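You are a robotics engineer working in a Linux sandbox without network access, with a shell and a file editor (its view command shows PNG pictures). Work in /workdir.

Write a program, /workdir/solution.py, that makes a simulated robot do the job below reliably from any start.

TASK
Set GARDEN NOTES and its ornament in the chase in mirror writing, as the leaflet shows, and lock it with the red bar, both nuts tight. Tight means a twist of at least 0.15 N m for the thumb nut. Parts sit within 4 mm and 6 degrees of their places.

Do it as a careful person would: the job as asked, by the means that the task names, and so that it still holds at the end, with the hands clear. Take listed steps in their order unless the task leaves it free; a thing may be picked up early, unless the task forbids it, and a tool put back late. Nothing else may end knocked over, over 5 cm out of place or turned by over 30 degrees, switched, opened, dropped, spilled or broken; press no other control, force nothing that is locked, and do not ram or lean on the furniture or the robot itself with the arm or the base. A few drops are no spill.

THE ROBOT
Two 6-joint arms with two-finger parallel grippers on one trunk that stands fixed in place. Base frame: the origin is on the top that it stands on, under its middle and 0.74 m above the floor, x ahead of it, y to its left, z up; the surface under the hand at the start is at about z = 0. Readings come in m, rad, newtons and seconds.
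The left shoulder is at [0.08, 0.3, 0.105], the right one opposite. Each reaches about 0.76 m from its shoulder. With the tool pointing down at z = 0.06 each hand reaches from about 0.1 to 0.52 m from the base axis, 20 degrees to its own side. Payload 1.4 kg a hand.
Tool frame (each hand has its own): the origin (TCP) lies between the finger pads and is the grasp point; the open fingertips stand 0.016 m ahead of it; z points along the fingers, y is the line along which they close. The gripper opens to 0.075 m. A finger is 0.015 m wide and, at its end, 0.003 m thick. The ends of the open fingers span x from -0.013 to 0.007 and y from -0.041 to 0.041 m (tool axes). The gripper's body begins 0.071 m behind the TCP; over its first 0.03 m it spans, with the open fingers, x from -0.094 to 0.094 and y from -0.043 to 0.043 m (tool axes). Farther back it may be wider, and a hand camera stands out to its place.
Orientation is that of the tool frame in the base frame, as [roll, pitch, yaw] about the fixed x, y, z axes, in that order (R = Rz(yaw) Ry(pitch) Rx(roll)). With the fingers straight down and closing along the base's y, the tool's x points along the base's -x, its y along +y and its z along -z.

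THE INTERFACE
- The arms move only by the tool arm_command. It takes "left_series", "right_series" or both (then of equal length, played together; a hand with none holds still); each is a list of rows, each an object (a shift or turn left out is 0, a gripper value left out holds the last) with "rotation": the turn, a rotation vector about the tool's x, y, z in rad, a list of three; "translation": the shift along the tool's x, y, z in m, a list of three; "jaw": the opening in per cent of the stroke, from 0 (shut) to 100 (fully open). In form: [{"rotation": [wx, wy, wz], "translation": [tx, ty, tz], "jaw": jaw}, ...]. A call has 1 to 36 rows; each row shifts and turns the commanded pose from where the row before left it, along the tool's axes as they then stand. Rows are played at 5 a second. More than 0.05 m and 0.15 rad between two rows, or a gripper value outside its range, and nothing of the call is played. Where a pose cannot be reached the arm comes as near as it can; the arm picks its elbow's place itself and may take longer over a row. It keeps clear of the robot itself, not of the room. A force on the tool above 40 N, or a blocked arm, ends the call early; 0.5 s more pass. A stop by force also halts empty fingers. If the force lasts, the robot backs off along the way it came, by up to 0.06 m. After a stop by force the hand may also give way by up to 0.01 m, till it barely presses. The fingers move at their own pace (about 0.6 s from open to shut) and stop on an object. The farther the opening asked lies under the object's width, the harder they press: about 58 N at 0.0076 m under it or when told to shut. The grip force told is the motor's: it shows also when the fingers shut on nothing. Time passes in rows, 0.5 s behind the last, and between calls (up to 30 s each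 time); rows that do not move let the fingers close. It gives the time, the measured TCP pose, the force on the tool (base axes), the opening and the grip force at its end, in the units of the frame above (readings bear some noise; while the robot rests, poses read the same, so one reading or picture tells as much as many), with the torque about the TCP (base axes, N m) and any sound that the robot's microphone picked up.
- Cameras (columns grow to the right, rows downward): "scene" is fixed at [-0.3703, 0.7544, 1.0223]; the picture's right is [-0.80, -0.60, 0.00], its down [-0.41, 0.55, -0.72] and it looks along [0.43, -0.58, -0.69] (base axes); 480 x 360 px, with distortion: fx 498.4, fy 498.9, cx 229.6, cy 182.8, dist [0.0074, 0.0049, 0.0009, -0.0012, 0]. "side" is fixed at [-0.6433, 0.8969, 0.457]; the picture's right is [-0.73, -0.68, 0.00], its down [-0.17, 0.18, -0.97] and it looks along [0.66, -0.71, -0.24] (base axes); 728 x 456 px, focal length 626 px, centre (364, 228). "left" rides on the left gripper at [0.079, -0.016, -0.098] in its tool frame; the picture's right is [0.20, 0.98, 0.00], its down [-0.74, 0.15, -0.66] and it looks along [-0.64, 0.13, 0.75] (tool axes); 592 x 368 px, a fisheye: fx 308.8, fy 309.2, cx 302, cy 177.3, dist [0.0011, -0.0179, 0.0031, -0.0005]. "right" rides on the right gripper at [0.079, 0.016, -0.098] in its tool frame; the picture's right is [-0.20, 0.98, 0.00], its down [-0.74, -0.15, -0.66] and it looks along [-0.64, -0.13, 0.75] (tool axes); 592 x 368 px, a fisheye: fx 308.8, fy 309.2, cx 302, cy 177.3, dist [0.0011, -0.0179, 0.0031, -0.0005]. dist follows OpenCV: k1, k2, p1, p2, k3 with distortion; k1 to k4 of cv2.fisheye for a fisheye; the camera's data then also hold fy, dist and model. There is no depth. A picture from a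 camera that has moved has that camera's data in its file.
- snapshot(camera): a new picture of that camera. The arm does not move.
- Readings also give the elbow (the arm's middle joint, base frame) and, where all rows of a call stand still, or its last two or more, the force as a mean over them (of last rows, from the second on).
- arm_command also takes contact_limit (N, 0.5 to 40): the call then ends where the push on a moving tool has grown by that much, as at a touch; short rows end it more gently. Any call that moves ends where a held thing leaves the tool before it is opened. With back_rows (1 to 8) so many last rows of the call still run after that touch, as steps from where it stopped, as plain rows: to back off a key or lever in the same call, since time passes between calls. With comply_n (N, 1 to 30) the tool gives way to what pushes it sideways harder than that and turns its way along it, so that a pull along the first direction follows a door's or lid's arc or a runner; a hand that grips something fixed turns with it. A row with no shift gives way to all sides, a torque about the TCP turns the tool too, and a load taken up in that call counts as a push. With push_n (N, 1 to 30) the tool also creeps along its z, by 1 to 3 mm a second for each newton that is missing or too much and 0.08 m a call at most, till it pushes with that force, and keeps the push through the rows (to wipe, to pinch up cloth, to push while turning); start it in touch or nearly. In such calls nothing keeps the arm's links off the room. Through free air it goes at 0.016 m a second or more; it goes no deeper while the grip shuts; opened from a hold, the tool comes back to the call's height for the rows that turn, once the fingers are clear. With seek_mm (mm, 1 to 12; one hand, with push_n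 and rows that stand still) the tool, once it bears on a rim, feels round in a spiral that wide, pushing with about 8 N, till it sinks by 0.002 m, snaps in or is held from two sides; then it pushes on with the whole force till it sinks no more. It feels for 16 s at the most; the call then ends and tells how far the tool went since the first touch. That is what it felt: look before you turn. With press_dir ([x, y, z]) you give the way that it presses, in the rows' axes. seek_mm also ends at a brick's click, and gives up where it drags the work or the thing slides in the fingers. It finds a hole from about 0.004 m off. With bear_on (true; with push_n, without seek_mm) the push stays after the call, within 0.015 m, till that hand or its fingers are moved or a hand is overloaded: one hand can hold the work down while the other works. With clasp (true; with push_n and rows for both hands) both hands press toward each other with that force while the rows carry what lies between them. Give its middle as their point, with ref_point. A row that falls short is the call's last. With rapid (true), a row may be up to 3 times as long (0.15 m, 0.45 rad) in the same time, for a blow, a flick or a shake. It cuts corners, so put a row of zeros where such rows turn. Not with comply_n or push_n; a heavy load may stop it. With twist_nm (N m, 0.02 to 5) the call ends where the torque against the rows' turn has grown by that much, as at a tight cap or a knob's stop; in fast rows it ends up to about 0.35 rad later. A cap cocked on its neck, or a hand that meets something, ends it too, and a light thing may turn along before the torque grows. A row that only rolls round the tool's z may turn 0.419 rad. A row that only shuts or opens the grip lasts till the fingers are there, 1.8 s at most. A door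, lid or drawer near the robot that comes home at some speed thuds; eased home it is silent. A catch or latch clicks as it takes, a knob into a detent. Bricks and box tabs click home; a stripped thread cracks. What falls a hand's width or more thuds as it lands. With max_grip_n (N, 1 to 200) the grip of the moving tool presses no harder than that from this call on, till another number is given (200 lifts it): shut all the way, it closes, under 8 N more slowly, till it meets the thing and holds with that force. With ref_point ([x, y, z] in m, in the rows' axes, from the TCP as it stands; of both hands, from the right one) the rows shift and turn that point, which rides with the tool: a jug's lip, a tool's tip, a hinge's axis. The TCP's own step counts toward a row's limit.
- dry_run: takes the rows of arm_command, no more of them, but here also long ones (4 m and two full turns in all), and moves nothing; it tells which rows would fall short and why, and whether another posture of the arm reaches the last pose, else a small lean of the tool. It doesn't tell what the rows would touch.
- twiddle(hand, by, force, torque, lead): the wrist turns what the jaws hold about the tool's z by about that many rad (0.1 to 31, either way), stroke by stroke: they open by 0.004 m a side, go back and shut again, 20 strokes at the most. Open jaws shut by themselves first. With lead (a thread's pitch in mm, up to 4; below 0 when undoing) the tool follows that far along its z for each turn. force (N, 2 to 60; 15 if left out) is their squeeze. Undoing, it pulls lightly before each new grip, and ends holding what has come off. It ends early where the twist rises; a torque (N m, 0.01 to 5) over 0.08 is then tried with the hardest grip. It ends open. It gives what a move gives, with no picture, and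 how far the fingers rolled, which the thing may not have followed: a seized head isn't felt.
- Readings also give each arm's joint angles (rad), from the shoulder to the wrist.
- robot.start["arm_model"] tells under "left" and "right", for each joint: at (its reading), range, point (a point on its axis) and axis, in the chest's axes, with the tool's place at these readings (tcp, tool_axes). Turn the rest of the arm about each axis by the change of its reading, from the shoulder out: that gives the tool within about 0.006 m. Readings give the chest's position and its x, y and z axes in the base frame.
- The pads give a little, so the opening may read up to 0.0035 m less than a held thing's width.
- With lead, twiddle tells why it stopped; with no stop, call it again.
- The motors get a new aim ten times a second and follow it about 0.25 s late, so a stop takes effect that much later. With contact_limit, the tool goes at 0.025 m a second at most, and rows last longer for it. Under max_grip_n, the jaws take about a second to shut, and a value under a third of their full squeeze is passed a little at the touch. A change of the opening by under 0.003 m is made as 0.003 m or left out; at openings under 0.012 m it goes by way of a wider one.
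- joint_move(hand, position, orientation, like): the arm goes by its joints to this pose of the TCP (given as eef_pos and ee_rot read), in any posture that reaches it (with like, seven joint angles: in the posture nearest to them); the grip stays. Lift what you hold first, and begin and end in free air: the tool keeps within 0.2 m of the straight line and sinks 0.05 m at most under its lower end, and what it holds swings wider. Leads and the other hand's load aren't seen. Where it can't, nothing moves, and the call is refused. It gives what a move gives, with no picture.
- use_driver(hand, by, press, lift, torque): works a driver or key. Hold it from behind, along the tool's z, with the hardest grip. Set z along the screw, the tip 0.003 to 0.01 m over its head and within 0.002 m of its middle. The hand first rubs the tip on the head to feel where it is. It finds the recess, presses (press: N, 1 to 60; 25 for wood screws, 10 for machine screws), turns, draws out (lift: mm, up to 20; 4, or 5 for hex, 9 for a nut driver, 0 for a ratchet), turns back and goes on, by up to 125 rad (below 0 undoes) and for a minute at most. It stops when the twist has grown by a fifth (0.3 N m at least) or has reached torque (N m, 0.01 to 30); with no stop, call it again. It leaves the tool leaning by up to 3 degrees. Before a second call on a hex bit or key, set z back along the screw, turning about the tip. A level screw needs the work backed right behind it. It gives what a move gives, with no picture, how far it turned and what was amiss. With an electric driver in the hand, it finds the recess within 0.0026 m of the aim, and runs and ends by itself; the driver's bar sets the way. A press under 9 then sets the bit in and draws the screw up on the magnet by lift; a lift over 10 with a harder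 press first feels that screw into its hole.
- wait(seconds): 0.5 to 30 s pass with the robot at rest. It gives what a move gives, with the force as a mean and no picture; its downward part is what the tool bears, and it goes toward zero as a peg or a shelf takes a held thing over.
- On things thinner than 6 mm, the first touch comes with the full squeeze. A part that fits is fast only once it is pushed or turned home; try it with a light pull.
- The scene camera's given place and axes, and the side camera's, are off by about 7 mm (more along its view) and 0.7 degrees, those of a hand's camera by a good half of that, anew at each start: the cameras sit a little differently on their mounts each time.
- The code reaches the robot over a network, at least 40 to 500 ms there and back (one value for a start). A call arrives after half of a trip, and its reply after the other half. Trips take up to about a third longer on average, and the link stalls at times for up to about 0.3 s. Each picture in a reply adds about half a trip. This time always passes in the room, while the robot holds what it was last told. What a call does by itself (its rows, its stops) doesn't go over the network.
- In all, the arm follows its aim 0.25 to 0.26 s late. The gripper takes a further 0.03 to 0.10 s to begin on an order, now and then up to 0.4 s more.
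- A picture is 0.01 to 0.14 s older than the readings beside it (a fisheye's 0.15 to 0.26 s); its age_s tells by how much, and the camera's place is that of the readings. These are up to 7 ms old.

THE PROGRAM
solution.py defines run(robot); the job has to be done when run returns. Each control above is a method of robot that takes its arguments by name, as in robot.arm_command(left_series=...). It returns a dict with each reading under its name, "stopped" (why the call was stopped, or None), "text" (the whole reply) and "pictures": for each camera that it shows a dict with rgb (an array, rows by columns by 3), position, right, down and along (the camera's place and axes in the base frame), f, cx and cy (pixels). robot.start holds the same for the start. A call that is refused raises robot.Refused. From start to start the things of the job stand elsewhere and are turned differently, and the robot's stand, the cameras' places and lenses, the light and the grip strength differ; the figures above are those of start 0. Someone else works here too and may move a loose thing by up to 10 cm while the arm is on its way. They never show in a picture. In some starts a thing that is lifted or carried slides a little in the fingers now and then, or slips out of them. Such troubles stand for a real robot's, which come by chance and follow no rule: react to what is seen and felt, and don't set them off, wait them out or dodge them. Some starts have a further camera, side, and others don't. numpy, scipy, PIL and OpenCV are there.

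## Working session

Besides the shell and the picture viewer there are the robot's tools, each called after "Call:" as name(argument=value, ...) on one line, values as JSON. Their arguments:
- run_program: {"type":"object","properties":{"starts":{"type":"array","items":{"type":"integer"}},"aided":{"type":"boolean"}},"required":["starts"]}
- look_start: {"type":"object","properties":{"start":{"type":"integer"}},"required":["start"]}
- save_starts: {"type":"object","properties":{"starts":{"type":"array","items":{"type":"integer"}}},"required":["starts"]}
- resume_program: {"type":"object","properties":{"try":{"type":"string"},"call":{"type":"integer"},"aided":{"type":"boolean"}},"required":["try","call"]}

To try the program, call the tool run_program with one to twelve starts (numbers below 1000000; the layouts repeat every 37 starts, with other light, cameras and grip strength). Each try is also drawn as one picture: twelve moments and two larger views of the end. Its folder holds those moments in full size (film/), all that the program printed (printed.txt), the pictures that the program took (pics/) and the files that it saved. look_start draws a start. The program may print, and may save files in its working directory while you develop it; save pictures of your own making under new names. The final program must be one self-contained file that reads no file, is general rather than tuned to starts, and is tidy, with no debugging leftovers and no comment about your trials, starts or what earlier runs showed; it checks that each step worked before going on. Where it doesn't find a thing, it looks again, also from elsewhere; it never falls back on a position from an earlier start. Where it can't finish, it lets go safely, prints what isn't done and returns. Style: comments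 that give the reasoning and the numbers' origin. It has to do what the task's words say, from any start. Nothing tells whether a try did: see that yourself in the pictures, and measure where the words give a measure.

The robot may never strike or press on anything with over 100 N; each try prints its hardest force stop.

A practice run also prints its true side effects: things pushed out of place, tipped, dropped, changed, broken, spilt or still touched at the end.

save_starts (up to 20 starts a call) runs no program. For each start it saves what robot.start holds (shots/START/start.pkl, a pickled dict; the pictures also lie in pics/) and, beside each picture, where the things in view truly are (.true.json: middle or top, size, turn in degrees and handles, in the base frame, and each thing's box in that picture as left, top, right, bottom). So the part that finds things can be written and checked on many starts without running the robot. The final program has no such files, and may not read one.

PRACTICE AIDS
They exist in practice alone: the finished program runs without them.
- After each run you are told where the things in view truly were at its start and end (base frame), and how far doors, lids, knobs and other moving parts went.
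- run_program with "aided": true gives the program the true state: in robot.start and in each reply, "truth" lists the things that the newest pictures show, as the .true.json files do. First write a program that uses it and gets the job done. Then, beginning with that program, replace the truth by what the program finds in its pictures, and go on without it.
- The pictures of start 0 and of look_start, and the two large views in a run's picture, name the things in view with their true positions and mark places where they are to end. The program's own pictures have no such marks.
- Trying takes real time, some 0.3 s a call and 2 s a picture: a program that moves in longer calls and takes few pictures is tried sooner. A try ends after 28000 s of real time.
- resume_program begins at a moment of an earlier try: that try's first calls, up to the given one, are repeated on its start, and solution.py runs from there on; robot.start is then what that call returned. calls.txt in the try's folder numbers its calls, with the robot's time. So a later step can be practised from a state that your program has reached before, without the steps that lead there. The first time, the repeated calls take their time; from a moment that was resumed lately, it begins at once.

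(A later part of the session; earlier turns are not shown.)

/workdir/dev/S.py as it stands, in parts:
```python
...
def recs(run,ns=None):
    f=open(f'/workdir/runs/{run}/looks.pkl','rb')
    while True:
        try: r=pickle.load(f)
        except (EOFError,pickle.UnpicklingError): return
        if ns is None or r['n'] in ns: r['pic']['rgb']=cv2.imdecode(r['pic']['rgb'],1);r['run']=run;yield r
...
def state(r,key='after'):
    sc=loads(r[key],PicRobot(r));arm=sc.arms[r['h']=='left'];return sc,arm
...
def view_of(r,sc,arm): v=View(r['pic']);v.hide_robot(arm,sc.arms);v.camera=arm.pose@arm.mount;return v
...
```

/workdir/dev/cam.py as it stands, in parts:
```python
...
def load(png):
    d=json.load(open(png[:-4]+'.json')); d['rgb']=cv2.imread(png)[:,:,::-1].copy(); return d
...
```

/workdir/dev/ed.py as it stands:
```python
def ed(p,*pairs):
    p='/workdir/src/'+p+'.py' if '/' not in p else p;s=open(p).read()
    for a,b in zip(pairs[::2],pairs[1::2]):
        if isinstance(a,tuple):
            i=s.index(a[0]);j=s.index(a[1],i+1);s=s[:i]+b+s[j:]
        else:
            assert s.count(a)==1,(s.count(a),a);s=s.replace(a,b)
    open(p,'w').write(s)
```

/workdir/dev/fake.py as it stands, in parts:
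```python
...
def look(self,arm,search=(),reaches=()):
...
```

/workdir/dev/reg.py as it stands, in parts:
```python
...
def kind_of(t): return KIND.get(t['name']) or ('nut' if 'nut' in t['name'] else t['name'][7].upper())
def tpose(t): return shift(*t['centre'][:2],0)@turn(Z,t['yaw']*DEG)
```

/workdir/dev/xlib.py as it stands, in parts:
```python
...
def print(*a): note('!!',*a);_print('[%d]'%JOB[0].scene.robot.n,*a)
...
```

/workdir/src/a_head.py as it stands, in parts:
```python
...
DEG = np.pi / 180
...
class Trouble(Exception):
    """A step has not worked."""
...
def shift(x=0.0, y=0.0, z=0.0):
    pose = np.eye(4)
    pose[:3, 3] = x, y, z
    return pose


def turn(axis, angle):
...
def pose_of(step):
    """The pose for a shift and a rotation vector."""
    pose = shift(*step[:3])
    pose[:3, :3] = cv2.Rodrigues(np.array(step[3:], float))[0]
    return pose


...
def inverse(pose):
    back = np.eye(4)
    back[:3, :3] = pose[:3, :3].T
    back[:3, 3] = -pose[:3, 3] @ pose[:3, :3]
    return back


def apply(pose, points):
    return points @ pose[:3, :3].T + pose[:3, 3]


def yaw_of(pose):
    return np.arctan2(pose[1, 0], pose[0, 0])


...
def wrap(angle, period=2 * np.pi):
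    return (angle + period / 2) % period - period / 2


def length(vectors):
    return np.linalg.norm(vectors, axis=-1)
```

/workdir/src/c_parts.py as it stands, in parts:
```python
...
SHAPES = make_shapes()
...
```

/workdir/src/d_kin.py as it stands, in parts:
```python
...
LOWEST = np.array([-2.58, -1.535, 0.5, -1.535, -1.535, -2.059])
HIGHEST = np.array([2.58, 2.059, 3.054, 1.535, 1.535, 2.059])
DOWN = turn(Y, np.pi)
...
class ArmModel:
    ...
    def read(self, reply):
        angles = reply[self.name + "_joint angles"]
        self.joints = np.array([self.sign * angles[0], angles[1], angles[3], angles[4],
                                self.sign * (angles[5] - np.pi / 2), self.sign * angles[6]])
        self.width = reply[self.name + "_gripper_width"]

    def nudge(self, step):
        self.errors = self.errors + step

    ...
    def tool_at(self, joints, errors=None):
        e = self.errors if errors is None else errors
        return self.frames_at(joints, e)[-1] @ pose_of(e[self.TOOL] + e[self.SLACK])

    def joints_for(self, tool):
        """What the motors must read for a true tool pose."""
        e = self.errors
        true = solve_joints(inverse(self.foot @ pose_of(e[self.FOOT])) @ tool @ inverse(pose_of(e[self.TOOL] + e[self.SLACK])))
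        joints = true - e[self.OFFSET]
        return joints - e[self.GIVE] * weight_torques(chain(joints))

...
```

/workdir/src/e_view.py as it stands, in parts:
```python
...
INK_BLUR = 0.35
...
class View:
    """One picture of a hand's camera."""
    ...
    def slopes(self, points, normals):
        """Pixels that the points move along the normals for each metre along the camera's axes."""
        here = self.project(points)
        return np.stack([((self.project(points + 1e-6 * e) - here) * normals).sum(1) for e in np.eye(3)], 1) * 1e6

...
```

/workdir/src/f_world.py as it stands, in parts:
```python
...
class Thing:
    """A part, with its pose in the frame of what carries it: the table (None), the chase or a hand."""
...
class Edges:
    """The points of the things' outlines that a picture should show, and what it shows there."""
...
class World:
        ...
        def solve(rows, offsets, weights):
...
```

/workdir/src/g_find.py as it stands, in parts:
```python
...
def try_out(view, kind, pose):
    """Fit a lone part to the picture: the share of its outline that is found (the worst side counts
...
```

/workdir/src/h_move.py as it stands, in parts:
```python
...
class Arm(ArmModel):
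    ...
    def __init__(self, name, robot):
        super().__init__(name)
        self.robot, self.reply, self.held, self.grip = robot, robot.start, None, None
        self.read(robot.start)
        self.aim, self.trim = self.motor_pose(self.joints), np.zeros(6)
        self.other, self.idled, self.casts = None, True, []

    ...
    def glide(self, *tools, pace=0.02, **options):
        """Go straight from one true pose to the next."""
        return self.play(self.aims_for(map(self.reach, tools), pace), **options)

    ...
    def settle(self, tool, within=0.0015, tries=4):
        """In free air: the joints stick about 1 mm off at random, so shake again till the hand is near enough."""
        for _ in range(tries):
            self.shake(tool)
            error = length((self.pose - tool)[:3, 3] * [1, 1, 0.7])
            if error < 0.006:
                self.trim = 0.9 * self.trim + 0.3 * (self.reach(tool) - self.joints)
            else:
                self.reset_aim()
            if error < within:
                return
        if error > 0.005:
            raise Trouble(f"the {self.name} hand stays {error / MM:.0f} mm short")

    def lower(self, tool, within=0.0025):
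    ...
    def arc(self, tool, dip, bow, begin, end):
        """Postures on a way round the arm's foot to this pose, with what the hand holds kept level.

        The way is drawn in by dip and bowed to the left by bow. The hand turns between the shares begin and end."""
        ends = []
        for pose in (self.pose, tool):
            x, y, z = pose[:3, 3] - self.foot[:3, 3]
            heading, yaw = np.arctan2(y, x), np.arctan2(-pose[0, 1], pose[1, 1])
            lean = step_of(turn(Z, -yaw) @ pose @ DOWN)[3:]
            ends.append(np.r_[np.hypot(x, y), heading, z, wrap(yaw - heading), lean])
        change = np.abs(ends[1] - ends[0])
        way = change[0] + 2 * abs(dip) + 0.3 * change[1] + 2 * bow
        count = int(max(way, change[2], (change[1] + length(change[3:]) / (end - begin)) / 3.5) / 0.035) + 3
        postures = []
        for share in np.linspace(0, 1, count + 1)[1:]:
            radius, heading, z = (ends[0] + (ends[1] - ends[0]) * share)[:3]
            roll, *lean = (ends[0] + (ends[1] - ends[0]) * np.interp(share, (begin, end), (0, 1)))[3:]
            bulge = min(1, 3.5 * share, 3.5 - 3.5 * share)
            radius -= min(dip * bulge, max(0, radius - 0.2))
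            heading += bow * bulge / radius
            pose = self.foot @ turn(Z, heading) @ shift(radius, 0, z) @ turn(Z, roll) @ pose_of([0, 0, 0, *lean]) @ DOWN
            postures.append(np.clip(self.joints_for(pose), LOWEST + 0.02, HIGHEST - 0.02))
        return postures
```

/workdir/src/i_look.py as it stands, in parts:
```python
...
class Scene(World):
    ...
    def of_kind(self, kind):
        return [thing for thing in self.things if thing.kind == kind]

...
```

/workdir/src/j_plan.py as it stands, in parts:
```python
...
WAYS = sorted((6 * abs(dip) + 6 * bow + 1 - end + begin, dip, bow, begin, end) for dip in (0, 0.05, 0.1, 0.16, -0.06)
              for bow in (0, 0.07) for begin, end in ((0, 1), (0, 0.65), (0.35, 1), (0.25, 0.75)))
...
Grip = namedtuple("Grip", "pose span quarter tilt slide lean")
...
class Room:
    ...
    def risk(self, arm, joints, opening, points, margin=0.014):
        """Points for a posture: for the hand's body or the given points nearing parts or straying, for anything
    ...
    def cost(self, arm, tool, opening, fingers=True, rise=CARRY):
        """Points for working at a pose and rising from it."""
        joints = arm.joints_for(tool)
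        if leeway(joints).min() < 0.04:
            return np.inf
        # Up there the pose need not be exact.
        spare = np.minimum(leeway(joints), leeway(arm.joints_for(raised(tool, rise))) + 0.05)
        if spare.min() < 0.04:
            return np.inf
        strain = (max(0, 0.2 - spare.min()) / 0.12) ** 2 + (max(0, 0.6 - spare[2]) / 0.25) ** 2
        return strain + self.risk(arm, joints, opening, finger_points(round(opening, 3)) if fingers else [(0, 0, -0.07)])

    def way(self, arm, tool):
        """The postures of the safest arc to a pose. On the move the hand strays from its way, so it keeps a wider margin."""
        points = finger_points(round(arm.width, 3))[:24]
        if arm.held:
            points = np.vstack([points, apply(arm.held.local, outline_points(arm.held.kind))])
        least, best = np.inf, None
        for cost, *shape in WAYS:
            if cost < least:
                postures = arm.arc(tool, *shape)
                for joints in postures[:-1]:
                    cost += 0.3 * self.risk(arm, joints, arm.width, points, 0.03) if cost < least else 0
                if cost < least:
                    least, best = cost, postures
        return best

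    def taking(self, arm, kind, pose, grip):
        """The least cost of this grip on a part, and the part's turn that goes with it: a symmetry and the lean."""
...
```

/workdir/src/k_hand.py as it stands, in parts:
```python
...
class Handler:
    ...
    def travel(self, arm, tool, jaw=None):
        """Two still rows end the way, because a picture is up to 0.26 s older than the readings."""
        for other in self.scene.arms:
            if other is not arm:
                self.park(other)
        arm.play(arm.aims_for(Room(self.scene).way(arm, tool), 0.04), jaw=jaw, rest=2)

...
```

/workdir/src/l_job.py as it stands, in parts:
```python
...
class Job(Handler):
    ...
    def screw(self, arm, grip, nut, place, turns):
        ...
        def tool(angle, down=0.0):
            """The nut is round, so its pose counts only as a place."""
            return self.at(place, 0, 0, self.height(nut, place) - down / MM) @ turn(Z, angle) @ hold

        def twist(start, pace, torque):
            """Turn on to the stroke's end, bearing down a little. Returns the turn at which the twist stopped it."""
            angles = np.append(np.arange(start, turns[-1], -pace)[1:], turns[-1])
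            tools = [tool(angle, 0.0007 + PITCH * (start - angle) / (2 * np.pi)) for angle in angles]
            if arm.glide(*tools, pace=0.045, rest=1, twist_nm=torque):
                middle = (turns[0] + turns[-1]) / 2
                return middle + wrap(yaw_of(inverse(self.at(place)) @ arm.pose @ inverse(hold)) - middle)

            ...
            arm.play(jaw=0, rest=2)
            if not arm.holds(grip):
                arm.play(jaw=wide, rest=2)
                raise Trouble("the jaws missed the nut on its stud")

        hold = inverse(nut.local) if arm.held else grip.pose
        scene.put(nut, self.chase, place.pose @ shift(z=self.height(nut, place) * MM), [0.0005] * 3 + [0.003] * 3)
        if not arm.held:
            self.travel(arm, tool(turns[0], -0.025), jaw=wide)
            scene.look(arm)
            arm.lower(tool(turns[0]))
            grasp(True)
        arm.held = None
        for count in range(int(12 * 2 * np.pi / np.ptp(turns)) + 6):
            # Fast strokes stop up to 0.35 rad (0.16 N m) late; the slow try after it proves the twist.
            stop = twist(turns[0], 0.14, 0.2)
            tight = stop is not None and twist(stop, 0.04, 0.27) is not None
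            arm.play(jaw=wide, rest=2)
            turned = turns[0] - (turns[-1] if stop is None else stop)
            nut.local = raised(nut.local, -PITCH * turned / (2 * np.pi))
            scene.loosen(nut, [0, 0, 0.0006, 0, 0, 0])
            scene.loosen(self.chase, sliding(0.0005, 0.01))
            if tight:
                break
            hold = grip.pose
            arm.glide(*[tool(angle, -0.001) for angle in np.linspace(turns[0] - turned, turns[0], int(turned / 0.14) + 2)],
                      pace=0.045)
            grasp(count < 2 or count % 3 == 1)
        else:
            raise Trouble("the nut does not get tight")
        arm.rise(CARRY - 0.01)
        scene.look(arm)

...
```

```bash
cd /workdir; python3 - <<'E'
exec(open('/workdir/dev/ed.py').read())
ed('h_move','self.other, self.idled, self.casts = None, True, []','self.other, self.idled, self.casts, self.barred = None, True, [], []',
'''        if error > 0.005:
            raise Trouble(''','''        if error > 0.005:
            self.barred.append(tool)
            raise Trouble(''',
('            pose = self.foot @ turn(Z, heading) @ shift(radius','        return postures'),'''            for radius in np.arange(radius, 0, -0.01):
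                pose = self.foot @ turn(Z, heading) @ shift(radius, 0, z) @ turn(Z, roll) @ pose_of([0, 0, 0, *lean]) @ DOWN
                joints = self.joints_for(pose)
                # With the elbow at its limit the hand would sink, so it rather comes nearer.
                if joints[2] > LOWEST[2]:
                    break
            postures.append(np.clip(joints, LOWEST + 0.02, HIGHEST - 0.02))
''')
ed('j_plan','''        return strain + self.risk(''','''        strain += 8 * sum(np.abs(tool - barred).max() < 0.05 for barred in arm.barred)
        return strain + self.risk(''',
('        least, best = np.inf, None\n        for cost, *shape','        return best\n\n    def taking'),'''        floor = min(apply(pose, points)[:, Z].min() for pose in (arm.pose, tool))
        least, best = np.inf, None
        for cost, *shape in WAYS:
            if cost < least:
                postures = arm.arc(tool, *shape)
                for joints in postures[:-1]:
                    if cost < least:
                        sag = max(0, floor - apply(arm.tool_at(joints), points)[:, Z].min())
                        cost += 0.3 * self.risk(arm, joints, arm.width, points, 0.03) + (sag / 0.01) ** 2
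                if cost < least:
                    least, best = cost, postures
''')
ed('l_job','arm.glide(*tools, pace=0.045, rest=1','arm.glide(*tools, pace=0.042, rest=1','''                      pace=0.045)''','''                      pace=0.042)''',
'''            self.travel(arm, tool(turns[0], -0.025), jaw=wide)
            scene.look(arm)
''','''            self.travel(arm, tool(turns[0], -0.025), jaw=wide)
            scene.look(arm)
            arm.settle(tool(turns[0], -0.015), 0.002)
''')
E
grep -n "TAKE S\|^!! S\|DONE.* S \|^!! G\|TAKE G" runs/024_start154/log.txt | cut -c1-150; cat > /tmp/t3.py <<'E'
exec(open('/workdir/dev/S.py').read())
import json
for run in sorted(glob.glob('/workdir/runs/02[24]_start*')):
    run=run.split('/')[-1];o=[];ref=None
    for r in recs(run):
        if 'confirm' not in r['tag'] and 'follow' not in r['tag']: continue
        sc,arm=state(r)
        for t in sc.of_kind('S'):
            if length((t.pose-arm.pose)[:2,3])<.03 and t not in sc.fixed:
                v=view_of(r,sc,arm);v.rgb/=np.median(arm.casts,0).astype(np.float32)
                a,b=(try_out(v,'S',t.pose@turn(Z,x))[0] for x in(0,np.pi))
                o.append('%d%s[%.0f]%.2f/%.2f'%(r['n'],'H'*(t is arm.held),yaw_of(t.pose)/DEG,a,b))
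    print(run,' '.join(o),flush=True)
E
python3 /tmp/t3.py; sed -n 1,121p src/g_find.py
```

```text
197:TAKE G right 2 8  cost 1.4 [  96.2 -148.2] 
220:!! G: the G is not seen in its place
225:TAKE G right 0 16  cost 2.9 [412.2 -98.2] 
340:TAKE S right 2 -8  cost 0.5 [ 467.1 -309.1] 
346:!! S: the S lies the other way round
348:TAKE S right 0 0  cost 3.5 [ 467.1 -308.6] spot[ 420. -160.]
366:TAKE S right 2 -8  cost 0.6 [ 419.3 -161.4] 
370:!! S: the S lies the other way round
372:TAKE S right 2 -8  cost 0.5 [ 419.4 -161.7] 
391:DONE 9 S [-1.1 -0.3  0.1  0.  -0.   0.8] 114/0.75
022_start111 
022_start112 
022_start120 
# ---------------------------------------------------------------- finding

def stencils(kind, cell, count, size):
    """Top views of a part at count turns, size mm wide, with cell mm to a pixel."""
    shade = {INK: 1, STICK: 1, RED: 1, PLATE: 0.6, WALL: -1, HOLE: kind == "nut"}
    cells, found = int(size / cell) // 2 * 2 + 1, []
    for angle in np.arange(count) * PERIOD[kind] / count:
        image = np.zeros((cells * 4, cells * 4), np.float32)
        for prism in SHAPES[kind]:
            loops = [loop @ turn(Z, angle)[:2, :2].T * 4 / cell + cells * 2 - 0.5 for loop in prism.loops]
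            cv2.fillPoly(image, [np.int32(loop * 8) for loop in loops], float(shade.get(prism.material, 0)), shift=3)
        image = cv2.GaussianBlur(cv2.resize(image, (cells, cells), interpolation=cv2.INTER_AREA), (0, 0), 0.6)
        # Long parts are cut out with a margin of 12 mm, so that their neighbours don't count.
        x, y, wide, high = cv2.boundingRect(np.uint8(np.abs(image) > 0.3))
        x, y = (max(0, min(a, cells - a - b) - int(12 / cell)) for a, b in ((x, wide), (y, high)))
        found.append((kind, angle, image[y:cells - y, x:cells - x]))
    return found


def inkiness(r, g, b):
    """Wood and table are yellow, ink is not, even where it shines. Only what lies near wood counts."""
    yellow, window = r - 0.7 * b, np.ones((13, 13), np.uint8)
    around = cv2.morphologyEx(yellow, cv2.MORPH_CLOSE, window)
    wood = cv2.blur((r - b) / (r + b + 6), (2, 2)) > 0.1
    return (around - yellow) / (np.abs(around) + 12) * cv2.dilate(np.uint8(wood), window, iterations=2)


def redness(r, g, b):
    return (r - g) / (r + g + 6)


def hollowness(r, g, b):
    """Brass loses its colour where it shines, so a nut is found by its dark hole."""
    around = cv2.morphologyEx(g, cv2.MORPH_CLOSE, np.ones((11, 11), np.uint8))
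    return (around - g) / (around + 12)


def coolness(r, g, b):
    return np.clip((b - r) / (b + r + 6) / 0.12, 0, 1) * np.clip(2 * g / np.median(g) - 1.5, -0.6, 0.5)


# For each family: height and cell (mm) of the top view, the measure, its range on the part, the least correlation,
# the least share in view, and the stencils.
FAMILIES = [
    (22, 1.5, inkiness, (0.2, 1), 0.75, 0.97, [s for k in WIDTH for s in stencils(k, 1.5, round(PERIOD[k] / DEG / 10), 44)]),
    (6, 2.5, redness, (0.06, 0.21), 0.65, 0.7, stencils("stick", 2.5, 45, 185)),
    (5, 2.5, redness, (0.23, 1), 0.65, 0.75, stencils("bar", 2.5, 45, 185)),
    (NUT_TOP, 1, hollowness, (0.25, 1), 0.75, 0.97, stencils("nut", 1, 1, 17)),
    (10, 4, coolness, (0.1, 1), 0.7, 0.6, stencils("chase", 4, 60, 280)),
]


def top_view(view, height, cell, reach=0.3):
    """The picture laid on a level plane round the camera: colours, where they count, and the first cell's place."""
    eye = view.camera[:3, 3]
    steps = np.arange(-reach, reach, cell)
    points = np.stack([*np.meshgrid(steps + eye[X], steps + eye[Y]), np.full((len(steps),) * 2, height)], -1)
    pixels, good = view.shows(points, view.camera)
    x, y, wide, high = cv2.boundingRect(np.uint8(good))
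    window = slice(y, y + max(high, 1)), slice(x, x + max(wide, 1))
    return View.pick(view.rgb, pixels[window]), good[window], points[y, x]


def try_out(view, kind, pose):
    """Fit a lone part to the picture: the share of its outline that is found (the worst side counts
    half), and its pose. A long part may have one end hidden."""
    thing, spread = Thing(kind, inverse(view.camera) @ pose), np.array([0.005, 0.005, 0.01, 0.04, 0.04, 0.15])
    total = np.zeros(6)
    for reach in (8, 5, 3, 2, 2):
        edges = Edges(view, [thing], [thing.local], reach)
        slopes = edges.slopes @ thing.local[:3, :3]
        rows = np.c_[slopes, np.cross(apply(inverse(thing.local), edges.points), slopes)] * edges.weights[:, None]
        step = np.linalg.solve(rows.T @ rows + np.diag(spread ** -2),
                               rows.T @ (edges.offsets * edges.weights) - total / spread ** 2)
        thing.nudge(step)
        total += step
    support, sides = edges.support(0)
    return (support + min(sides.values())) / 2 if len(sides) + (kind in LONG) >= 4 else 0.0, view.camera @ thing.local


def sight(view, kinds):
    """The parts in the picture that are of these kinds or their families: (kind, pose, share of outline found)."""
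    found = []
    for height, cell, measure, (least, most), alike, in_view, family in FAMILIES:
        if not any(kind in kinds for kind, _, _ in family):
            continue
        colours, good, origin = top_view(view, height * MM, cell * MM)
        if good.sum() < 100:
            continue
        colours[~good] = np.median(colours[good, 1])
        # What is hidden speaks neither for a part nor against it.
        image = np.float32(np.where(good, measure(*cv2.split(colours)), least / 2))
        # A faint grain keeps the correlation from finding shapes in blank areas.
        grainy = image + np.float32(np.indices(image.shape).sum(0) % 2 * least / 3)
        best = np.zeros(image.shape, np.float32)
        for _, _, stencil in family:
            padded = np.pad(grainy, [(n // 2, n // 2) for n in stencil.shape])
            best = np.maximum(best, cv2.matchTemplate(padded, stencil, cv2.TM_CCOEFF_NORMED))
        apart = np.ones((min(family[0][2].shape),) * 2, np.uint8)
        for peak in np.argwhere((best > alike) & (best == cv2.dilate(best, apart)))[:, ::-1]:
            guesses = []
            for kind, angle, stencil in family:
                patch = cv2.getRectSubPix(grainy, np.add(stencil.shape[::-1], 4), peak.astype(float))
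                _, likeness, _, corner = cv2.minMaxLoc(cv2.matchTemplate(patch, stencil, cv2.TM_CCOEFF_NORMED))
                guesses.append((likeness, kind, angle, peak + corner - 2, stencil))
            guesses.sort(key=lambda guess: -guess[0])
            cells = np.argwhere(guesses[0][4] > 0.55)[:, ::-1] + peak - np.array(guesses[0][4].shape[::-1]) // 2
            values, shown = View.pick(image, cells), View.pick(np.uint8(good), cells) > 0
            if shown.mean() < in_view or not least < np.median(values[shown]) < most:
                continue
            # D, G and O, or S and the leaf either way up, correlate much alike; their outlines tell them apart.
            tried = []
            for likeness, kind, angle, middle, _ in guesses:
                new = all(kind != k or abs(wrap(angle - yaw_of(p), PERIOD[k])) > 40 * DEG for k, p, _ in tried)
                if new and len(tried) < 4 and likeness > guesses[0][0] - 0.1:
                    share, pose = try_out(view, kind, shift(*(origin[:2] + middle * cell * MM)) @ turn(Z, angle))
                    tried.append((kind, pose, share))
            found += [entry for entry in sorted(tried, key=lambda entry: entry[2])[-1:] if entry[2] > 0.5]
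    return found

Traceback (most recent call last):
  File "/tmp/t3.py", line 7, in <module>
    sc,arm=state(r)
           ~~~~~^^^
  File "<string>", line 24, in state
  File "/workdir/dev/reg.py", line 17, in loads
    u=pickle.Unpickler(io.BytesIO(zlib.decompress(b)));u.persistent_load=lambda i:robot if i=='robot' else None if i=='view' else i[1];return u.load()
                                                                                                                                              ~~~~~~^^
TypeError: Grip.__new__() missing 1 required positional argument: 'lean'
```

```bash
cd /workdir; sed -i 's/02\[24\]_start/024_start/' /tmp/t3.py; python3 /tmp/t3.py; sed -n 197,226p runs/024_start154/log.txt | cut -c1-170
```

```text
024_start149 312[-167]0.69/0.61 320H[-94]0.58/0.57
024_start151 319[-133]0.83/0.73 329H[-90]0.60/0.60
024_start152 291[-4]0.77/0.69 306[-0]0.81/0.72 308[0]0.86/0.72 315H[176]0.66/0.67
024_start154 311[-141]0.57/0.61 315[40]0.61/0.64 332[89]0.70/0.81 336[-91]0.73/0.64 344H[-90]0.64/0.59
024_start155 333[-39]0.75/0.72 341H[-90]0.66/0.59
024_start158 333[-36]0.76/0.71 340H[-87]0.63/0.60
024_start164 385[-169]0.76/0.67 394H[-100]0.75/0.68 396H[-100]0.76/0.72
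024_start166 300[8]0.77/0.68 307H[77]0.39/0.47
024_start170 249[154]0.64/0.74 253[-27]0.72/0.69 266[-179]0.71/0.68 276H[-84]0.69/0.61
024_start183 302[-130]0.80/0.64 314[91]0.71/0.66 321H[-2]0.57/0.54
TAKE G right 2 8  cost 1.4 [  96.2 -148.2] 
176 388 r take.take.travel   lag [ 2  1  0  7 11 10] F [1 1 0] M0.00 w45.8 
177 391 r take.take.shake   lag [ 5  4 -4  4  4  2] F [0 2 0] M-0.01 w45.8 
178 LOOK r take.take.confirm 19 chase:50/0.81   
179 393 r take.settle.shake   lag [ 0  4 -1  2  1  3] F [0 1 0] M0.02 w45.8 
180 395 r take.take.lower   lag [-1  4 -4 -8  0  3] F [-1 -1 -1] M0.00 w45.8 
181 398 r take.settle.shake   lag [ 2  5 -2 -1  1  0] F [ 0 -1 -1] M-0.02 w45.8 
182 399 r fetch.take.take   lag [ 2  6 -2 -1  1  0] F [0 2 2] M-0.01 w33.0 
183 401 r take.take.rise   lag [-1 -1 -3  8  1  3] F [ 0  1 -2] M0.00 w33.0 
184 405 r bring.carry.travel  H[ 2.9 -3.8 37.4  0.1  0.9 -0.6] lag [  3  10 -11  11  13  -8] F [-3 -2  0] M-0.02 w33.0 
185 408 r hover.settle.shake  H[ 5.  -6.4 26.5 -0.6  0.1 -0.1] lag [  0   5 -14   1   8  -1] F [3 2 0] M-0.03 w33.0 
186 410 r hover.settle.shake  H[ 4.5 -2.5 27.9 -0.1  0.2 -0.2] lag [ 2 -1  1 -2  6 -1] F [-2 -1  0] M0.00 w33.0 
187 LOOK r set_block.hover.follow 19 chase:132/0.88 G*:95/0.75 held[ 0.7 -0.4  0.5 -0.1  0.6  0.3]  
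188 413 r hover.settle.shake  H[ 5.1 -2.4 28.6  0.2  0.2 -0.1] lag [ 2  5 -7  5  4 -1] F [1 0 0] M-0.02 w33.0 
189 414 r set_block.lower  H[ 5.8 -3.8 13.3 -0.1 -0.  -0.1] lag [ 3  9 -6 -6  4 -1] F [0 0 1] M-0.02 w33.0 
190 417 r set_block.shake  H[-1.3 -3.1 14.6 -0.1 -0.3  0.2] lag [ 2  3 -3 -4 -1  3] F [2 2 1] M0.01 w33.0 
191 418 r set_block.lower  H[-1.4 -4.2  2.2 -0.1 -0.4  0.3] lag [  1   9  -6 -10  -3   5] F [0 0 0] M-0.03 w33.0 
192 419 r set_block  H[-0.6 -0.6  3.6 -0.1 -0.4 -0.1] lag [  1  12 -17  -2   0  -2] F [-3 -3 -1] M-0.01 w33.0 
193 422 r set_block.shake  H[ 0.1  0.5  2.3 -0.2 -0.5 -0.2] lag [  3   5 -11  -4  -2  -2] F [4 2 0] M-0.04 w33.0 
194 423 r set_block  H[ 1.  -0.6 -0.1 -0.  -0.4 -0.1] lag [  1   7 -10  -2  -2  -2] F [2 2 0] M-0.05 w33.0 
195 424 r set_block.release  T[-3.7  1.1 32.7] lag [ 2  3  5 -6  0 -2] F [-4 -2  0] M0.01 w45.9 
196 426 r set_block.release.rise  T[-3.8  1.2 65.5] lag [  1   1 -11   8   1  -1] F [ 0  0 -1] M0.01 w45.9 
197 LOOK r set_block.release 18 chase:159/0.85  LOST G 
!! G: the G is not seen in its place
198 430 r survey.glance.travel   lag [-2 -4  4  2  1 16] F [2 0 1] M0.02 w0.0 
199 LOOK r survey.glance 19 chase:155/0.81 G+:116/0.85   wall-443
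200 435 r survey.glance.travel   lag [ 3  3 -7  2  5 12] F [ 2  0 -1] M0.02 w0.0 
201 LOOK r survey.glance 19 chase:138/0.87   wall-444
TAKE G right 0 16  cost 2.9 [412.2 -98.2] 
202 442 r take.take.travel  T[ 6.9 -3.  69.8] lag [  1  -1  -1 -11  -6  13] F [1 0 0] M0.01 w46.2 
```

```bash
cd /workdir; cat src/e_view.py | sed -n 1,153p; cat dev/reg.py; grep '"S"' src/b_glyphs.py | cut -c1-200; grep -n "S=" src/b_glyphs.py | cut -c1-900
```

```text
# ---------------------------------------------------------------- pictures

# Blur lets the brighter side of an edge grow, by about this many pixels into the dark faces of the type.
INK_BLUR = 0.35
# The table's colour under plain light. Pictures are divided by it, and then by each camera's own cast.
PALE_WOOD = np.array([1.21, 1, 0.72])


class View:
    """One picture of a hand's camera."""

    def __init__(self, picture):
        self.focal, self.centre = np.array([picture["f"], picture["fy"]]), np.array([picture["cx"], picture["cy"]])
        self.distortion = np.r_[np.array(picture["dist"])[::-1], 1]
        self.rgb = (picture["rgb"] / PALE_WOOD).astype(np.float32)
        self.hidden = np.zeros(self.rgb.shape[:2], np.uint8)
        self.camera = np.eye(4)
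        self.blurred = {}

    def project(self, points):
        """Pixels of points in the camera's frame, by the fisheye model."""
        off_axis = np.hypot(points[..., X], points[..., Y]) + 1e-12
        angle = np.arctan2(off_axis, points[..., Z])
        bent = angle * np.polyval(self.distortion, np.minimum(angle, 1.4) ** 2)
        return self.centre + self.focal * points[..., :2] * (bent / off_axis)[..., None]

    def rays(self, pixels):
        flat = (pixels - self.centre) / self.focal
        angle = bent = length(flat) + 1e-12
        for _ in range(4):
            angle = bent / np.polyval(self.distortion, angle ** 2)
        return np.concatenate([flat * (np.sin(angle) / bent)[..., None], np.cos(angle)[..., None]], -1)

    def slopes(self, points, normals):
        """Pixels that the points move along the normals for each metre along the camera's axes."""
        here = self.project(points)
        return np.stack([((self.project(points + 1e-6 * e) - here) * normals).sum(1) for e in np.eye(3)], 1) * 1e6

    def edge_pixels(self, points, tangents):
        """Pixels and outward normals of outline points in the camera's frame."""
        pixels = self.project(points)
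        along = self.project(points + 1e-5 * tangents) - pixels
        return pixels, along[:, ::-1] * [-1, 1] / (length(along)[:, None] + 1e-12)

    @staticmethod
    def pick(image, pixels, outside=0):
        pixels = np.float32(pixels)
        values = cv2.remap(image, pixels.reshape(len(pixels), -1, 2), None, cv2.INTER_LINEAR, borderValue=[outside] * 3)
        return values.reshape(pixels.shape[:-1] + image.shape[2:])

    def finger_mask(self, mount, width, scale=1):
        mask = np.zeros(np.array(self.hidden.shape) * scale, np.uint8)
        for sections in finger_corners(width):
            for near, far in zip(sections, sections[1:]):
                rings = np.linspace(near, far, 3)
                rings = np.concatenate([rings, (rings + np.roll(rings, 1, 1)) / 2], 1)
                pixels = (self.project(apply(inverse(mount), rings)) + 0.5) * scale - 0.5
                for half in (pixels[:2], pixels[1:]):
                    cv2.fillConvexPoly(mask, cv2.convexHull(np.int32(half.reshape(-1, 2) * 8)), 1, shift=3)
        return mask

    def hide_robot(self, arm, arms=()):
        """Mark the fingers, the gripper's body (the lowest rows), the arms and the lens's dark corners."""
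        hidden = self.finger_mask(arm.mount, arm.width)
        rows, columns = np.indices(hidden.shape)
        hidden[(rows > 300) | (np.hypot(columns - self.centre[0], rows - self.centre[1]) > 295)] = 1
        for other in arms:
            balls = other.balls(other.joints)[:12 if other is arm else None]
            for point, radius in zip(apply(inverse(arm.pose @ arm.mount), balls[:, :3]), balls[:, 3]):
                if point[Z] > 0:
                    size = self.focal[0] * np.arcsin(min(radius / length(point), 1))
                    cv2.circle(hidden, tuple(int(v) for v in self.project(point)), int(size), 1, -1)
        self.hidden = cv2.dilate(hidden, np.ones((7, 7), np.uint8))

    def shows(self, points, camera):
        """The pixels of a grid of points, and which of them show well from this camera pose.

        Beyond 55 degrees from the vertical parts hide too much of themselves, and beyond 0.42 m they are too small."""
        pixels, rays = self.project(apply(inverse(camera), points)), points - camera[:3, 3]
        near = length(rays) < np.minimum(0.42, -rays[..., Z] / np.cos(55 * DEG))
        return pixels, near & (self.pick(self.hidden, pixels, 1) == 0)

    def cast_over(self, points):
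        """The commonest hue of these points on the table, if enough of them show."""
        pixels, good = self.shows(points, self.camera)
        colours = self.pick(cv2.blur(self.rgb, (3, 3)), pixels)[good] + 1
        hues, hue = colours / colours[:, 1:2], np.ones(3)
        for window in (0.14, 0.07, 0.04):
            near = np.abs(hues - hue).max(1) < window
            if near.sum() < 150:
                return []
            hue = np.median(hues[near], 0)
        return [hue]

    def paint_over(self, y):
        """Give the wall beyond this y the table's hue, so that parts stand out from both alike."""
        eye, rows, columns = self.camera[:3, 3], *np.indices(self.hidden.shape)[:, 2::4, 2::4]
        rays = self.rays(np.stack([columns, rows], -1)) @ self.camera[:3, :3].T
        beyond = np.uint8(rays[..., Y] * eye[Z] < np.minimum(0, rays[..., Z]) * (eye[Y] - y))
        r, g, b = cv2.split(self.rgb)
        grey = (cv2.resize(beyond, self.hidden.shape[::-1]) > 0) & (b > r)
        self.rgb[grey] = g[grey, None]

    def find_edges(self, pixels, normals, contrasts, reach):
        """Along each normal, within reach pixels: the offset of the best drop in contrast, and its steepness."""
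        blur = max(0.6, reach / 8)
        if blur not in self.blurred:
            self.blurred[blur] = cv2.GaussianBlur(self.rgb, (0, 0), blur)
        step = max(0.5, reach / 12)
        offsets = np.arange(-reach - 2 * step, reach + 2.01 * step, step)
        colours = self.pick(self.blurred[blur], pixels[:, None] + normals[:, None] * offsets[:, None])
        profile = (colours * contrasts[:, None]).sum(-1) / (colours.mean((1, 2))[:, None] + 10)
        drop = (profile[:, :-2] - profile[:, 2:]) / (2 * step) * max(1, blur)
        before, peak, after, offsets = drop[:, :-2], drop[:, 1:-1], drop[:, 2:], offsets[2:-2]
        steep = np.where((peak >= before) & (peak >= after), peak, 0)
        best = np.arange(len(pixels)), (steep * np.exp(-0.5 * (offsets / reach) ** 2)).argmax(1)
        fine = 0.5 * (before - after)[best] / np.minimum((before - 2 * peak + after)[best], -1e-9)
        return offsets[best[1]] + step * np.clip(fine, -0.5, 0.5), steep[best]


def edge_weights(offsets, steepness, reach):
    """Faint edges count less (a clear one drops by 0.12 a pixel), and so do those far from the model."""
    return np.clip(steepness / 0.12, 0, 1) / np.hypot(1, offsets / max(reach / 3, 0.7)) / max(1, reach / 2)


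def fit_mount(arm, views):
    """Correct the camera's place on the hand from the outline of the open fingers."""
    corners = finger_corners(STROKE)[:, :-1]
    starts = np.vstack([corners[:, :-1].reshape(-1, 3), corners[:, 0].reshape(-1, 3)])
    ends = np.vstack([corners[:, 1:].reshape(-1, 3), np.roll(corners[:, 0], 1, 1).reshape(-1, 3)])
    counts = np.ceil(length(ends - starts) / 0.0015).astype(int)
    points = np.vstack([a + np.outer(np.arange(n) + 0.5, b - a) / n for a, b, n in zip(starts, ends, counts) if n])
    tangents = np.repeat(ends - starts, counts, 0)
    spread, total, agree = np.r_[[0.0035] * 3, [0.005] * 3], np.zeros(6), 0
    for reach in (24, 24, 16, 12, 8, 5, 3, 2, 2):
        seen = apply(inverse(arm.mount), points)
        pixels, normals = views[0].edge_pixels(seen, tangents @ arm.mount[:3, :3])
        mask = views[0].finger_mask(arm.mount, STROKE, 4)
        covered = {d: View.pick(mask, (pixels + d * normals + 0.5) * 4 - 0.5) > 0 for d in (-3, -1, 1, 3)}
        k = (covered[1] != covered[-1]) & ~(covered[3] & covered[-3]) & (pixels[:, 1] < 300)
        seen, pixels, normals = seen[k], pixels[k], normals[k] * np.where(covered[1][k], -1, 1)[:, None]
        slopes = views[0].slopes(seen, normals)
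        rows = np.tile(-np.c_[slopes, np.cross(seen, slopes)], (len(views), 1))
        darker = np.tile([-1.2, -0.3, 0.5], (len(seen), 1))
        offsets, steepness = np.hstack([view.find_edges(pixels, normals, darker, reach) for view in views])
        weights = edge_weights(offsets, steepness, reach)
        rows *= weights[:, None]
        step = np.linalg.solve(rows.T @ rows + np.diag(spread ** -2), rows.T @ (offsets * weights) - total / spread ** 2)
        arm.mount, total = arm.mount @ pose_of(step), total + step
        agree = np.mean((np.abs(offsets) < 0.7) & (steepness > 0.05))
    return agree



# ======== dev only ========
import pickle,time,sys,types,io,zlib,traceback
np.set_printoptions(precision=1,suppress=True,linewidth=220)
U6=np.r_[[1e3]*3,[57.3]*3]
_m=types.ModuleType('sol');sys.modules['sol']=_m
for _k,_c in list(globals().items()):
    if isinstance(_c,type) and _c.__module__==Thing.__module__ and _k!='Thing': _c.__module__='sol';setattr(_m,_k,_c)
Thing.__module__='sol';_m.Thing=Thing
class Pk(pickle.Pickler):
    def persistent_id(s,o):
        if type(o).__name__=='Log': return 'robot'
        if isinstance(o,dict) and ('pictures' in o or 'truth' in o): return ('d',{k:v for k,v in o.items() if k not in('pictures','truth')})
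        if isinstance(o,View) and not s.views: return 'view'
def dumps(o,views=False): f=io.BytesIO();p=Pk(f);p.views=views;p.dump(o);return zlib.compress(f.getvalue(),1)
def loads(b,robot=None):
    u=pickle.Unpickler(io.BytesIO(zlib.decompress(b)));u.persistent_load=lambda i:robot if i=='robot' else None if i=='view' else i[1];return u.load()
KIND={'type chase':'chase','spacing stick':'stick','leaf block':'leaf','red clamp bar':'bar'}
def kind_of(t): return KIND.get(t['name']) or ('nut' if 'nut' in t['name'] else t['name'][7].upper())
def tpose(t): return shift(*t['centre'][:2],0)@turn(Z,t['yaw']*DEG)
    "S": "0.3,15.6 -3.3,15 -6.2,12.9 -7.7,9.7 -7.9,6 -2.3,6.6 -1.7,8.4 0.5,8.9 2.2,8 2.2,6.3 0.7,4.7 -3.1,3 "
```

```bash
cd /workdir; cat > dev/sdata.py <<'E'
exec(open('/workdir/dev/S.py').read())
import json
Grip.__new__.__defaults__=(0,)
out=[]
for run in sorted(glob.glob('/workdir/runs/02[24]_start*')):
    run=run.split('/')[-1];k=int(run.split('start')[1])%37;T=None
    for f in glob.glob(f'/workdir/shots/{k}/pics/*.true.json'):
        for t in json.load(open(f))['things']:
            if kind_of(t)=='S': T=tpose(t)
    if not os.path.exists(f'/workdir/runs/{run}/looks.pkl'): continue
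    n=0
    for r in recs(run):
        sc,arm=state(r)
        for t in sc.of_kind('S'):
            if not t.confirmed or t.parent in sc.arms or t.shown<60: continue
            if t.parent is None:
                if T is None or length((t.pose-T)[:2,3])>.02 or abs(wrap(yaw_of(t.pose)-yaw_of(T),np.pi))>.15: continue
                pose=t.pose if abs(wrap(yaw_of(t.pose)-yaw_of(T)))<1 else t.pose@turn(Z,np.pi)
            elif not run.startswith('024') or n>14: continue
            else: pose=t.pose
            v=view_of(r,sc,arm);n+=1
            out.append(dict(run=run,n=r['n'],tag=r['tag'],pic=r['pic'],hidden=np.packbits(v.hidden),camera=v.camera,cast=np.median(arm.casts,0),pose=pose,chase=t.parent is not None,blur=arm.errors[arm.BLUR],believed=pose is t.pose or np.allclose(pose,t.pose)))
    print(run,n,flush=True)
pickle.dump(out,open('/workdir/keep/sdata.pkl','wb'))
E
python3 dev/sdata.py 2>&1 | tr '\n' ' '; python3 - <<'E'
exec(open('/workdir/dev/S.py').read())
L=SHAPES['S'][1].loops[0];print(len(L));im=np.full((720,600,3),255,np.uint8)
cv2.polylines(im,[np.int32(L*[20,-20]+[300,360])],True,(0,0,255),1,cv2.LINE_AA);cv2.polylines(im,[np.int32(-L*[20,-20]+[300,360])],True,(255,0,0),1,cv2.LINE_AA);cv2.imwrite('/tmp/m1.png',im)
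E
```

```text
Traceback (most recent call last):   File "/workdir/dev/sdata.py", line 15, in <module>     if not t.confirmed or t.parent in sc.arms or t.shown<60: continue            ^^^^^^^^^^^   File "/workdir/src/f_world.py", line 32, in confirmed     return self.shown >= 12 and self.support > (0.5 if self.sure else 0.68)                                                        ^^^^^^^^^   File "/workdir/src/f_world.py", line 38, in sure     return bool(self.best > 0.78 and length(np.ptp(self.seen_from, axis=0)) > 0.04)                 ^^^^^^^^^ AttributeError: 'Thing' object has no attribute 'best' 36
```

View /tmp/m1.png

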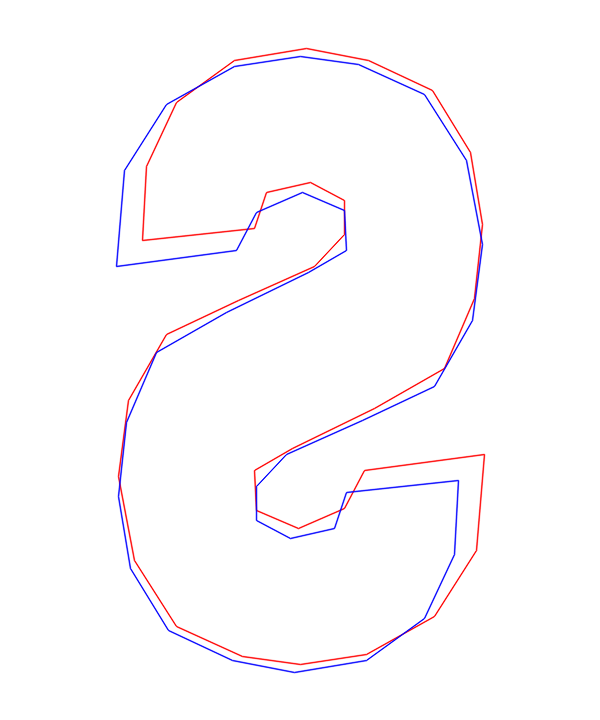

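```bash
cd /workdir; sed -i 's/^out=\[\]/out=[];Thing.best=1/' dev/sdata.py; python3 dev/sdata.py 2>&1 | tr '\n' ' '; cat > /tmp/t4.py <<'E'
exec(open('/workdir/dev/S.py').read())
D=pickle.load(open('/workdir/keep/sdata.pkl','rb'))
def fit(view,pose,inkonly):
    thing,spread=Thing('S',inverse(view.camera)@pose),np.array([.005,.005,.003,.02,.02,.15,.3]);total=np.zeros(7)
    for reach in(5,3,3,3):
        e=Edges(view,[thing],[thing.local],reach,INK_BLUR-total[6])
        sl=e.slopes@thing.local[:3,:3];w=e.weights*(e.inky if inkonly else 1)
        rows=np.c_[sl,np.cross(apply(inverse(thing.local),e.points),sl),e.inky]*w[:,None]
        step=np.linalg.solve(rows.T@rows+np.diag(spread**-2),rows.T@(e.offsets*w)-total/spread**2)
        thing.nudge(step[:6]);total+=step
    k=e.inky;o=e.offsets[k];st=np.clip(e.steepness[k]/.12,0,1)
    return (np.sum(st*np.minimum(o**2,1))/st.sum(), np.sum(st*np.log(1+(o/.4)**2))/st.sum(),k.sum())
R=[]
for d in D:
    v=View(d['pic']);v.hidden=np.unpackbits(d['hidden']).reshape(v.hidden.shape);v.camera=d['camera'];v.rgb/=d['cast'].astype(np.float32)
    dist=length((d['pose']-v.camera)[:3,3]);old=[try_out(v,'S',d['pose']@turn(Z,x))[0] for x in(0,np.pi)]
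    a=[np.array([fit(v,d['pose']@turn(Z,x),io) for x in(0,np.pi)]) for io in(0,1)]
    R.append((dist,d['chase'],old[0]-old[1],*(a[0][1]-a[0][0])[:2],*(a[1][1]-a[1][0])[:2],a[0][0,2],'confirm' in d['tag']))
R=np.array(R);pickle.dump(R,open('/tmp/R.pkl','wb'));np.set_printoptions(precision=2)
for lo,hi in((0,.17),(.17,.2),(.2,.25),(.25,.32),(.32,1)):
  for c in(0,1):
    k=(R[:,0]>lo)&(R[:,0]<=hi)&(R[:,1]==c)
    if k.sum(): print(lo,hi,c,k.sum(),'wrong',(R[k,2:7]<0).sum(0),'mean/sd',R[k,2:7].mean(0)/R[k,2:7].std(0),'mean',R[k,2:7].mean(0))
E
python3 /tmp/t4.py
```

```text
  File "/tmp/t4.py", line 2, in <module>
    D=pickle.load(open('/workdir/keep/sdata.pkl','rb'))
                  ~~~~^^^^^^^^^^^^^^^^^^^^^^^^^^^^^^^^
FileNotFoundError: [Errno 2] No such file or directory: '/workdir/keep/sdata.pkl'
```

```bash
cd /workdir; sed -i 's/if not t.confirmed or/if t.support<.55 or/' dev/sdata.py; python3 dev/sdata.py 2>&1 | tr '\n' ' '; echo; python3 /tmp/t4.py
```

```text
022_start111 4 022_start112 7 022_start120 6 022_start121 7 022_start125 4 022_start127 3 022_start129 6 022_start133 6 022_start137 5 022_start142 5 022_start144 7 022_start146 7 024_start149 15 024_start151 15 024_start152 15 024_start154 15 024_start155 22 024_start158 15 024_start164 15 024_start166 18 024_start170 15 024_start183 15 
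0 0.17 0 9 wrong [1 1 0 1 0] mean/sd [1.3  1.68 2.34 1.68 2.34] mean [0.05 0.08 0.27 0.08 0.27]
0 0.17 1 18 wrong [3 1 0 1 0] mean/sd [1.16 2.26 2.29 2.26 2.29] mean [0.08 0.14 0.4  0.14 0.4 ]
0.17 0.2 0 10 wrong [0 0 0 0 0] mean/sd [2.45 2.09 2.5  2.09 2.5 ] mean [0.09 0.12 0.34 0.12 0.34]
0.17 0.2 1 16 wrong [1 0 0 0 0] mean/sd [1.63 2.78 3.16 2.78 3.16] mean [0.09 0.12 0.32 0.12 0.32]
0.2 0.25 0 17 wrong [1 0 1 0 1] mean/sd [2.24 1.58 1.7  1.58 1.7 ] mean [0.07 0.11 0.26 0.11 0.26]
0.2 0.25 1 19 wrong [3 1 1 1 1] mean/sd [0.73 1.58 1.75 1.58 1.75] mean [0.05 0.08 0.22 0.08 0.22]
0.25 0.32 0 37 wrong [3 2 3 2 3] mean/sd [1.31 1.8  1.77 1.8  1.77] mean [0.06 0.1  0.23 0.1  0.23]
0.25 0.32 1 3 wrong [0 1 1 1 1] mean/sd [0.98 0.82 1.01 0.82 1.01] mean [0.02 0.04 0.12 0.04 0.12]
0.32 1 0 97 wrong [14 11 10 11 10] mean/sd [0.79 1.18 1.2  1.18 1.2 ] mean [0.04 0.05 0.12 0.05 0.12]
0.32 1 1 1 wrong [0 0 0 0 0] mean/sd [nan inf inf inf inf] mean [0.   0.04 0.17 0.04 0.17]/tmp/t4.py:23: RuntimeWarning: divide by zero encountered in divide
  if k.sum(): print(lo,hi,c,k.sum(),'wrong',(R[k,2:7]<0).sum(0),'mean/sd',R[k,2:7].mean(0)/R[k,2:7].std(0),'mean',R[k,2:7].mean(0))
/tmp/t4.py:23: RuntimeWarning: invalid value encountered in divide
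  if k.sum(): print(lo,hi,c,k.sum(),'wrong',(R[k,2:7]<0).sum(0),'mean/sd',R[k,2:7].mean(0)/R[k,2:7].std(0),'mean',R[k,2:7].mean(0))
```

```bash
cd /workdir; cat > /tmp/t5.py <<'E'
exec(open('/workdir/dev/S.py').read())
D=pickle.load(open('/workdir/keep/sdata.pkl','rb'))
def rough(view,pose):
    pose=inverse(view.camera)@try_out(view,'S',pose)[1]
    e=Edges(view,[Thing('S',pose)],[pose],3);o=e.offsets[e.inky];st=np.clip(e.steepness[e.inky]/.12,0,1)
    return np.average(np.log1p(((o-np.median(o))/.4)**2),weights=st),np.mean(np.log1p(((o-np.median(o))/.4)**2))
R=[];acc={}
for d in D:
    v=View(d['pic']);v.hidden=np.unpackbits(d['hidden']).reshape(v.hidden.shape);v.camera=d['camera'];v.rgb/=d['cast'].astype(np.float32)
    dist=length((d['pose']-v.camera)[:3,3]);a=np.array([rough(v,d['pose']@turn(Z,x)) for x in(0,np.pi)])
    R.append((dist,d['chase'],*(a[1]-a[0])))
    if not d['chase']: acc.setdefault(d['run'],[]).append((round(dist*100),round(float((a[1]-a[0])[0]),2)))
R=np.array(R);np.set_printoptions(precision=2)
for lo,hi in((0,.17),(.17,.2),(.2,.25),(.25,.32),(.32,1)):
  for c in(0,1):
    k=(R[:,0]>lo)&(R[:,0]<=hi)&(R[:,1]==c)
    if k.sum()>1: print(lo,hi,c,k.sum(),'wrong',(R[k,2:]<0).sum(0),'mean/sd',R[k,2:].mean(0)/R[k,2:].std(0),'mean',R[k,2:].mean(0))
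for k,v in acc.items(): print(k,'%.2f'%sum(e for d,e in v),'%.2f'%sum(e*20/d for d,e in v),[x for x in v if x[0]<25 or x[1]<0])
E
python3 /tmp/t5.py
```

```text
0 0.17 0 9 wrong [0 0] mean/sd [1.82 2.19] mean [0.2  0.22]
0 0.17 1 18 wrong [1 1] mean/sd [1.86 1.73] mean [0.35 0.33]
0.17 0.2 0 10 wrong [0 0] mean/sd [2.81 2.75] mean [0.31 0.31]
0.17 0.2 1 16 wrong [0 1] mean/sd [2.73 2.24] mean [0.29 0.29]
0.2 0.25 0 17 wrong [1 1] mean/sd [2.19 2.19] mean [0.27 0.28]
0.2 0.25 1 19 wrong [1 1] mean/sd [1.76 1.6 ] mean [0.24 0.23]
0.25 0.32 0 37 wrong [2 2] mean/sd [1.64 1.65] mean [0.21 0.21]
0.25 0.32 1 3 wrong [1 1] mean/sd [1.11 0.89] mean [0.15 0.1 ]
0.32 1 0 97 wrong [10 10] mean/sd [1.13 1.12] mean [0.12 0.13]
022_start111 0.67 0.40 []
022_start112 0.94 0.52 [(36, -0.02)]
022_start120 1.22 0.78 []
022_start121 1.51 0.95 []
022_start125 1.08 0.63 []
022_start127 0.69 0.70 [(19, 0.4), (17, 0.19)]
022_start129 1.61 1.19 [(19, 0.4)]
022_start133 0.85 0.55 [(17, 0.27)]
022_start137 0.84 0.47 []
022_start142 0.88 0.53 []
022_start144 0.57 0.29 [(43, -0.02)]
022_start146 1.54 0.96 []
024_start149 0.12 0.30 [(19, 0.11), (34, -0.08), (35, -0.14), (35, -0.37), (35, -0.03), (16, 0.28)]
024_start151 0.99 0.80 [(16, 0.25)]
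024_start152 0.97 0.69 [(17, 0.26)]
024_start154 1.74 1.08 [(47, -0.06), (16, 0.05), (16, 0.02)]
024_start155 5.10 4.41 [(32, -0.04), (24, 0.24), (24, 0.15), (23, 0.39), (24, 0.32), (24, 0.35), (20, 0.31), (20, 0.42), (20, 0.46), (19, 0.28), (22, 0.32), (23, 0.27), (16, 0.15)]
024_start158 1.46 1.19 [(20, 0.27), (22, 0.22), (23, 0.2), (17, 0.19)]
024_start164 1.31 1.12 [(23, 0.39), (24, 0.26), (16, 0.29)]
024_start166 2.54 1.97 [(22, -0.01), (19, 0.48), (33, -0.01), (29, -0.07), (28, -0.17), (17, 0.27)]
024_start170 0.77 0.78 [(38, -0.06), (17, 0.39), (17, 0.18)]
024_start183 1.53 1.23 [(17, 0.43)]
```

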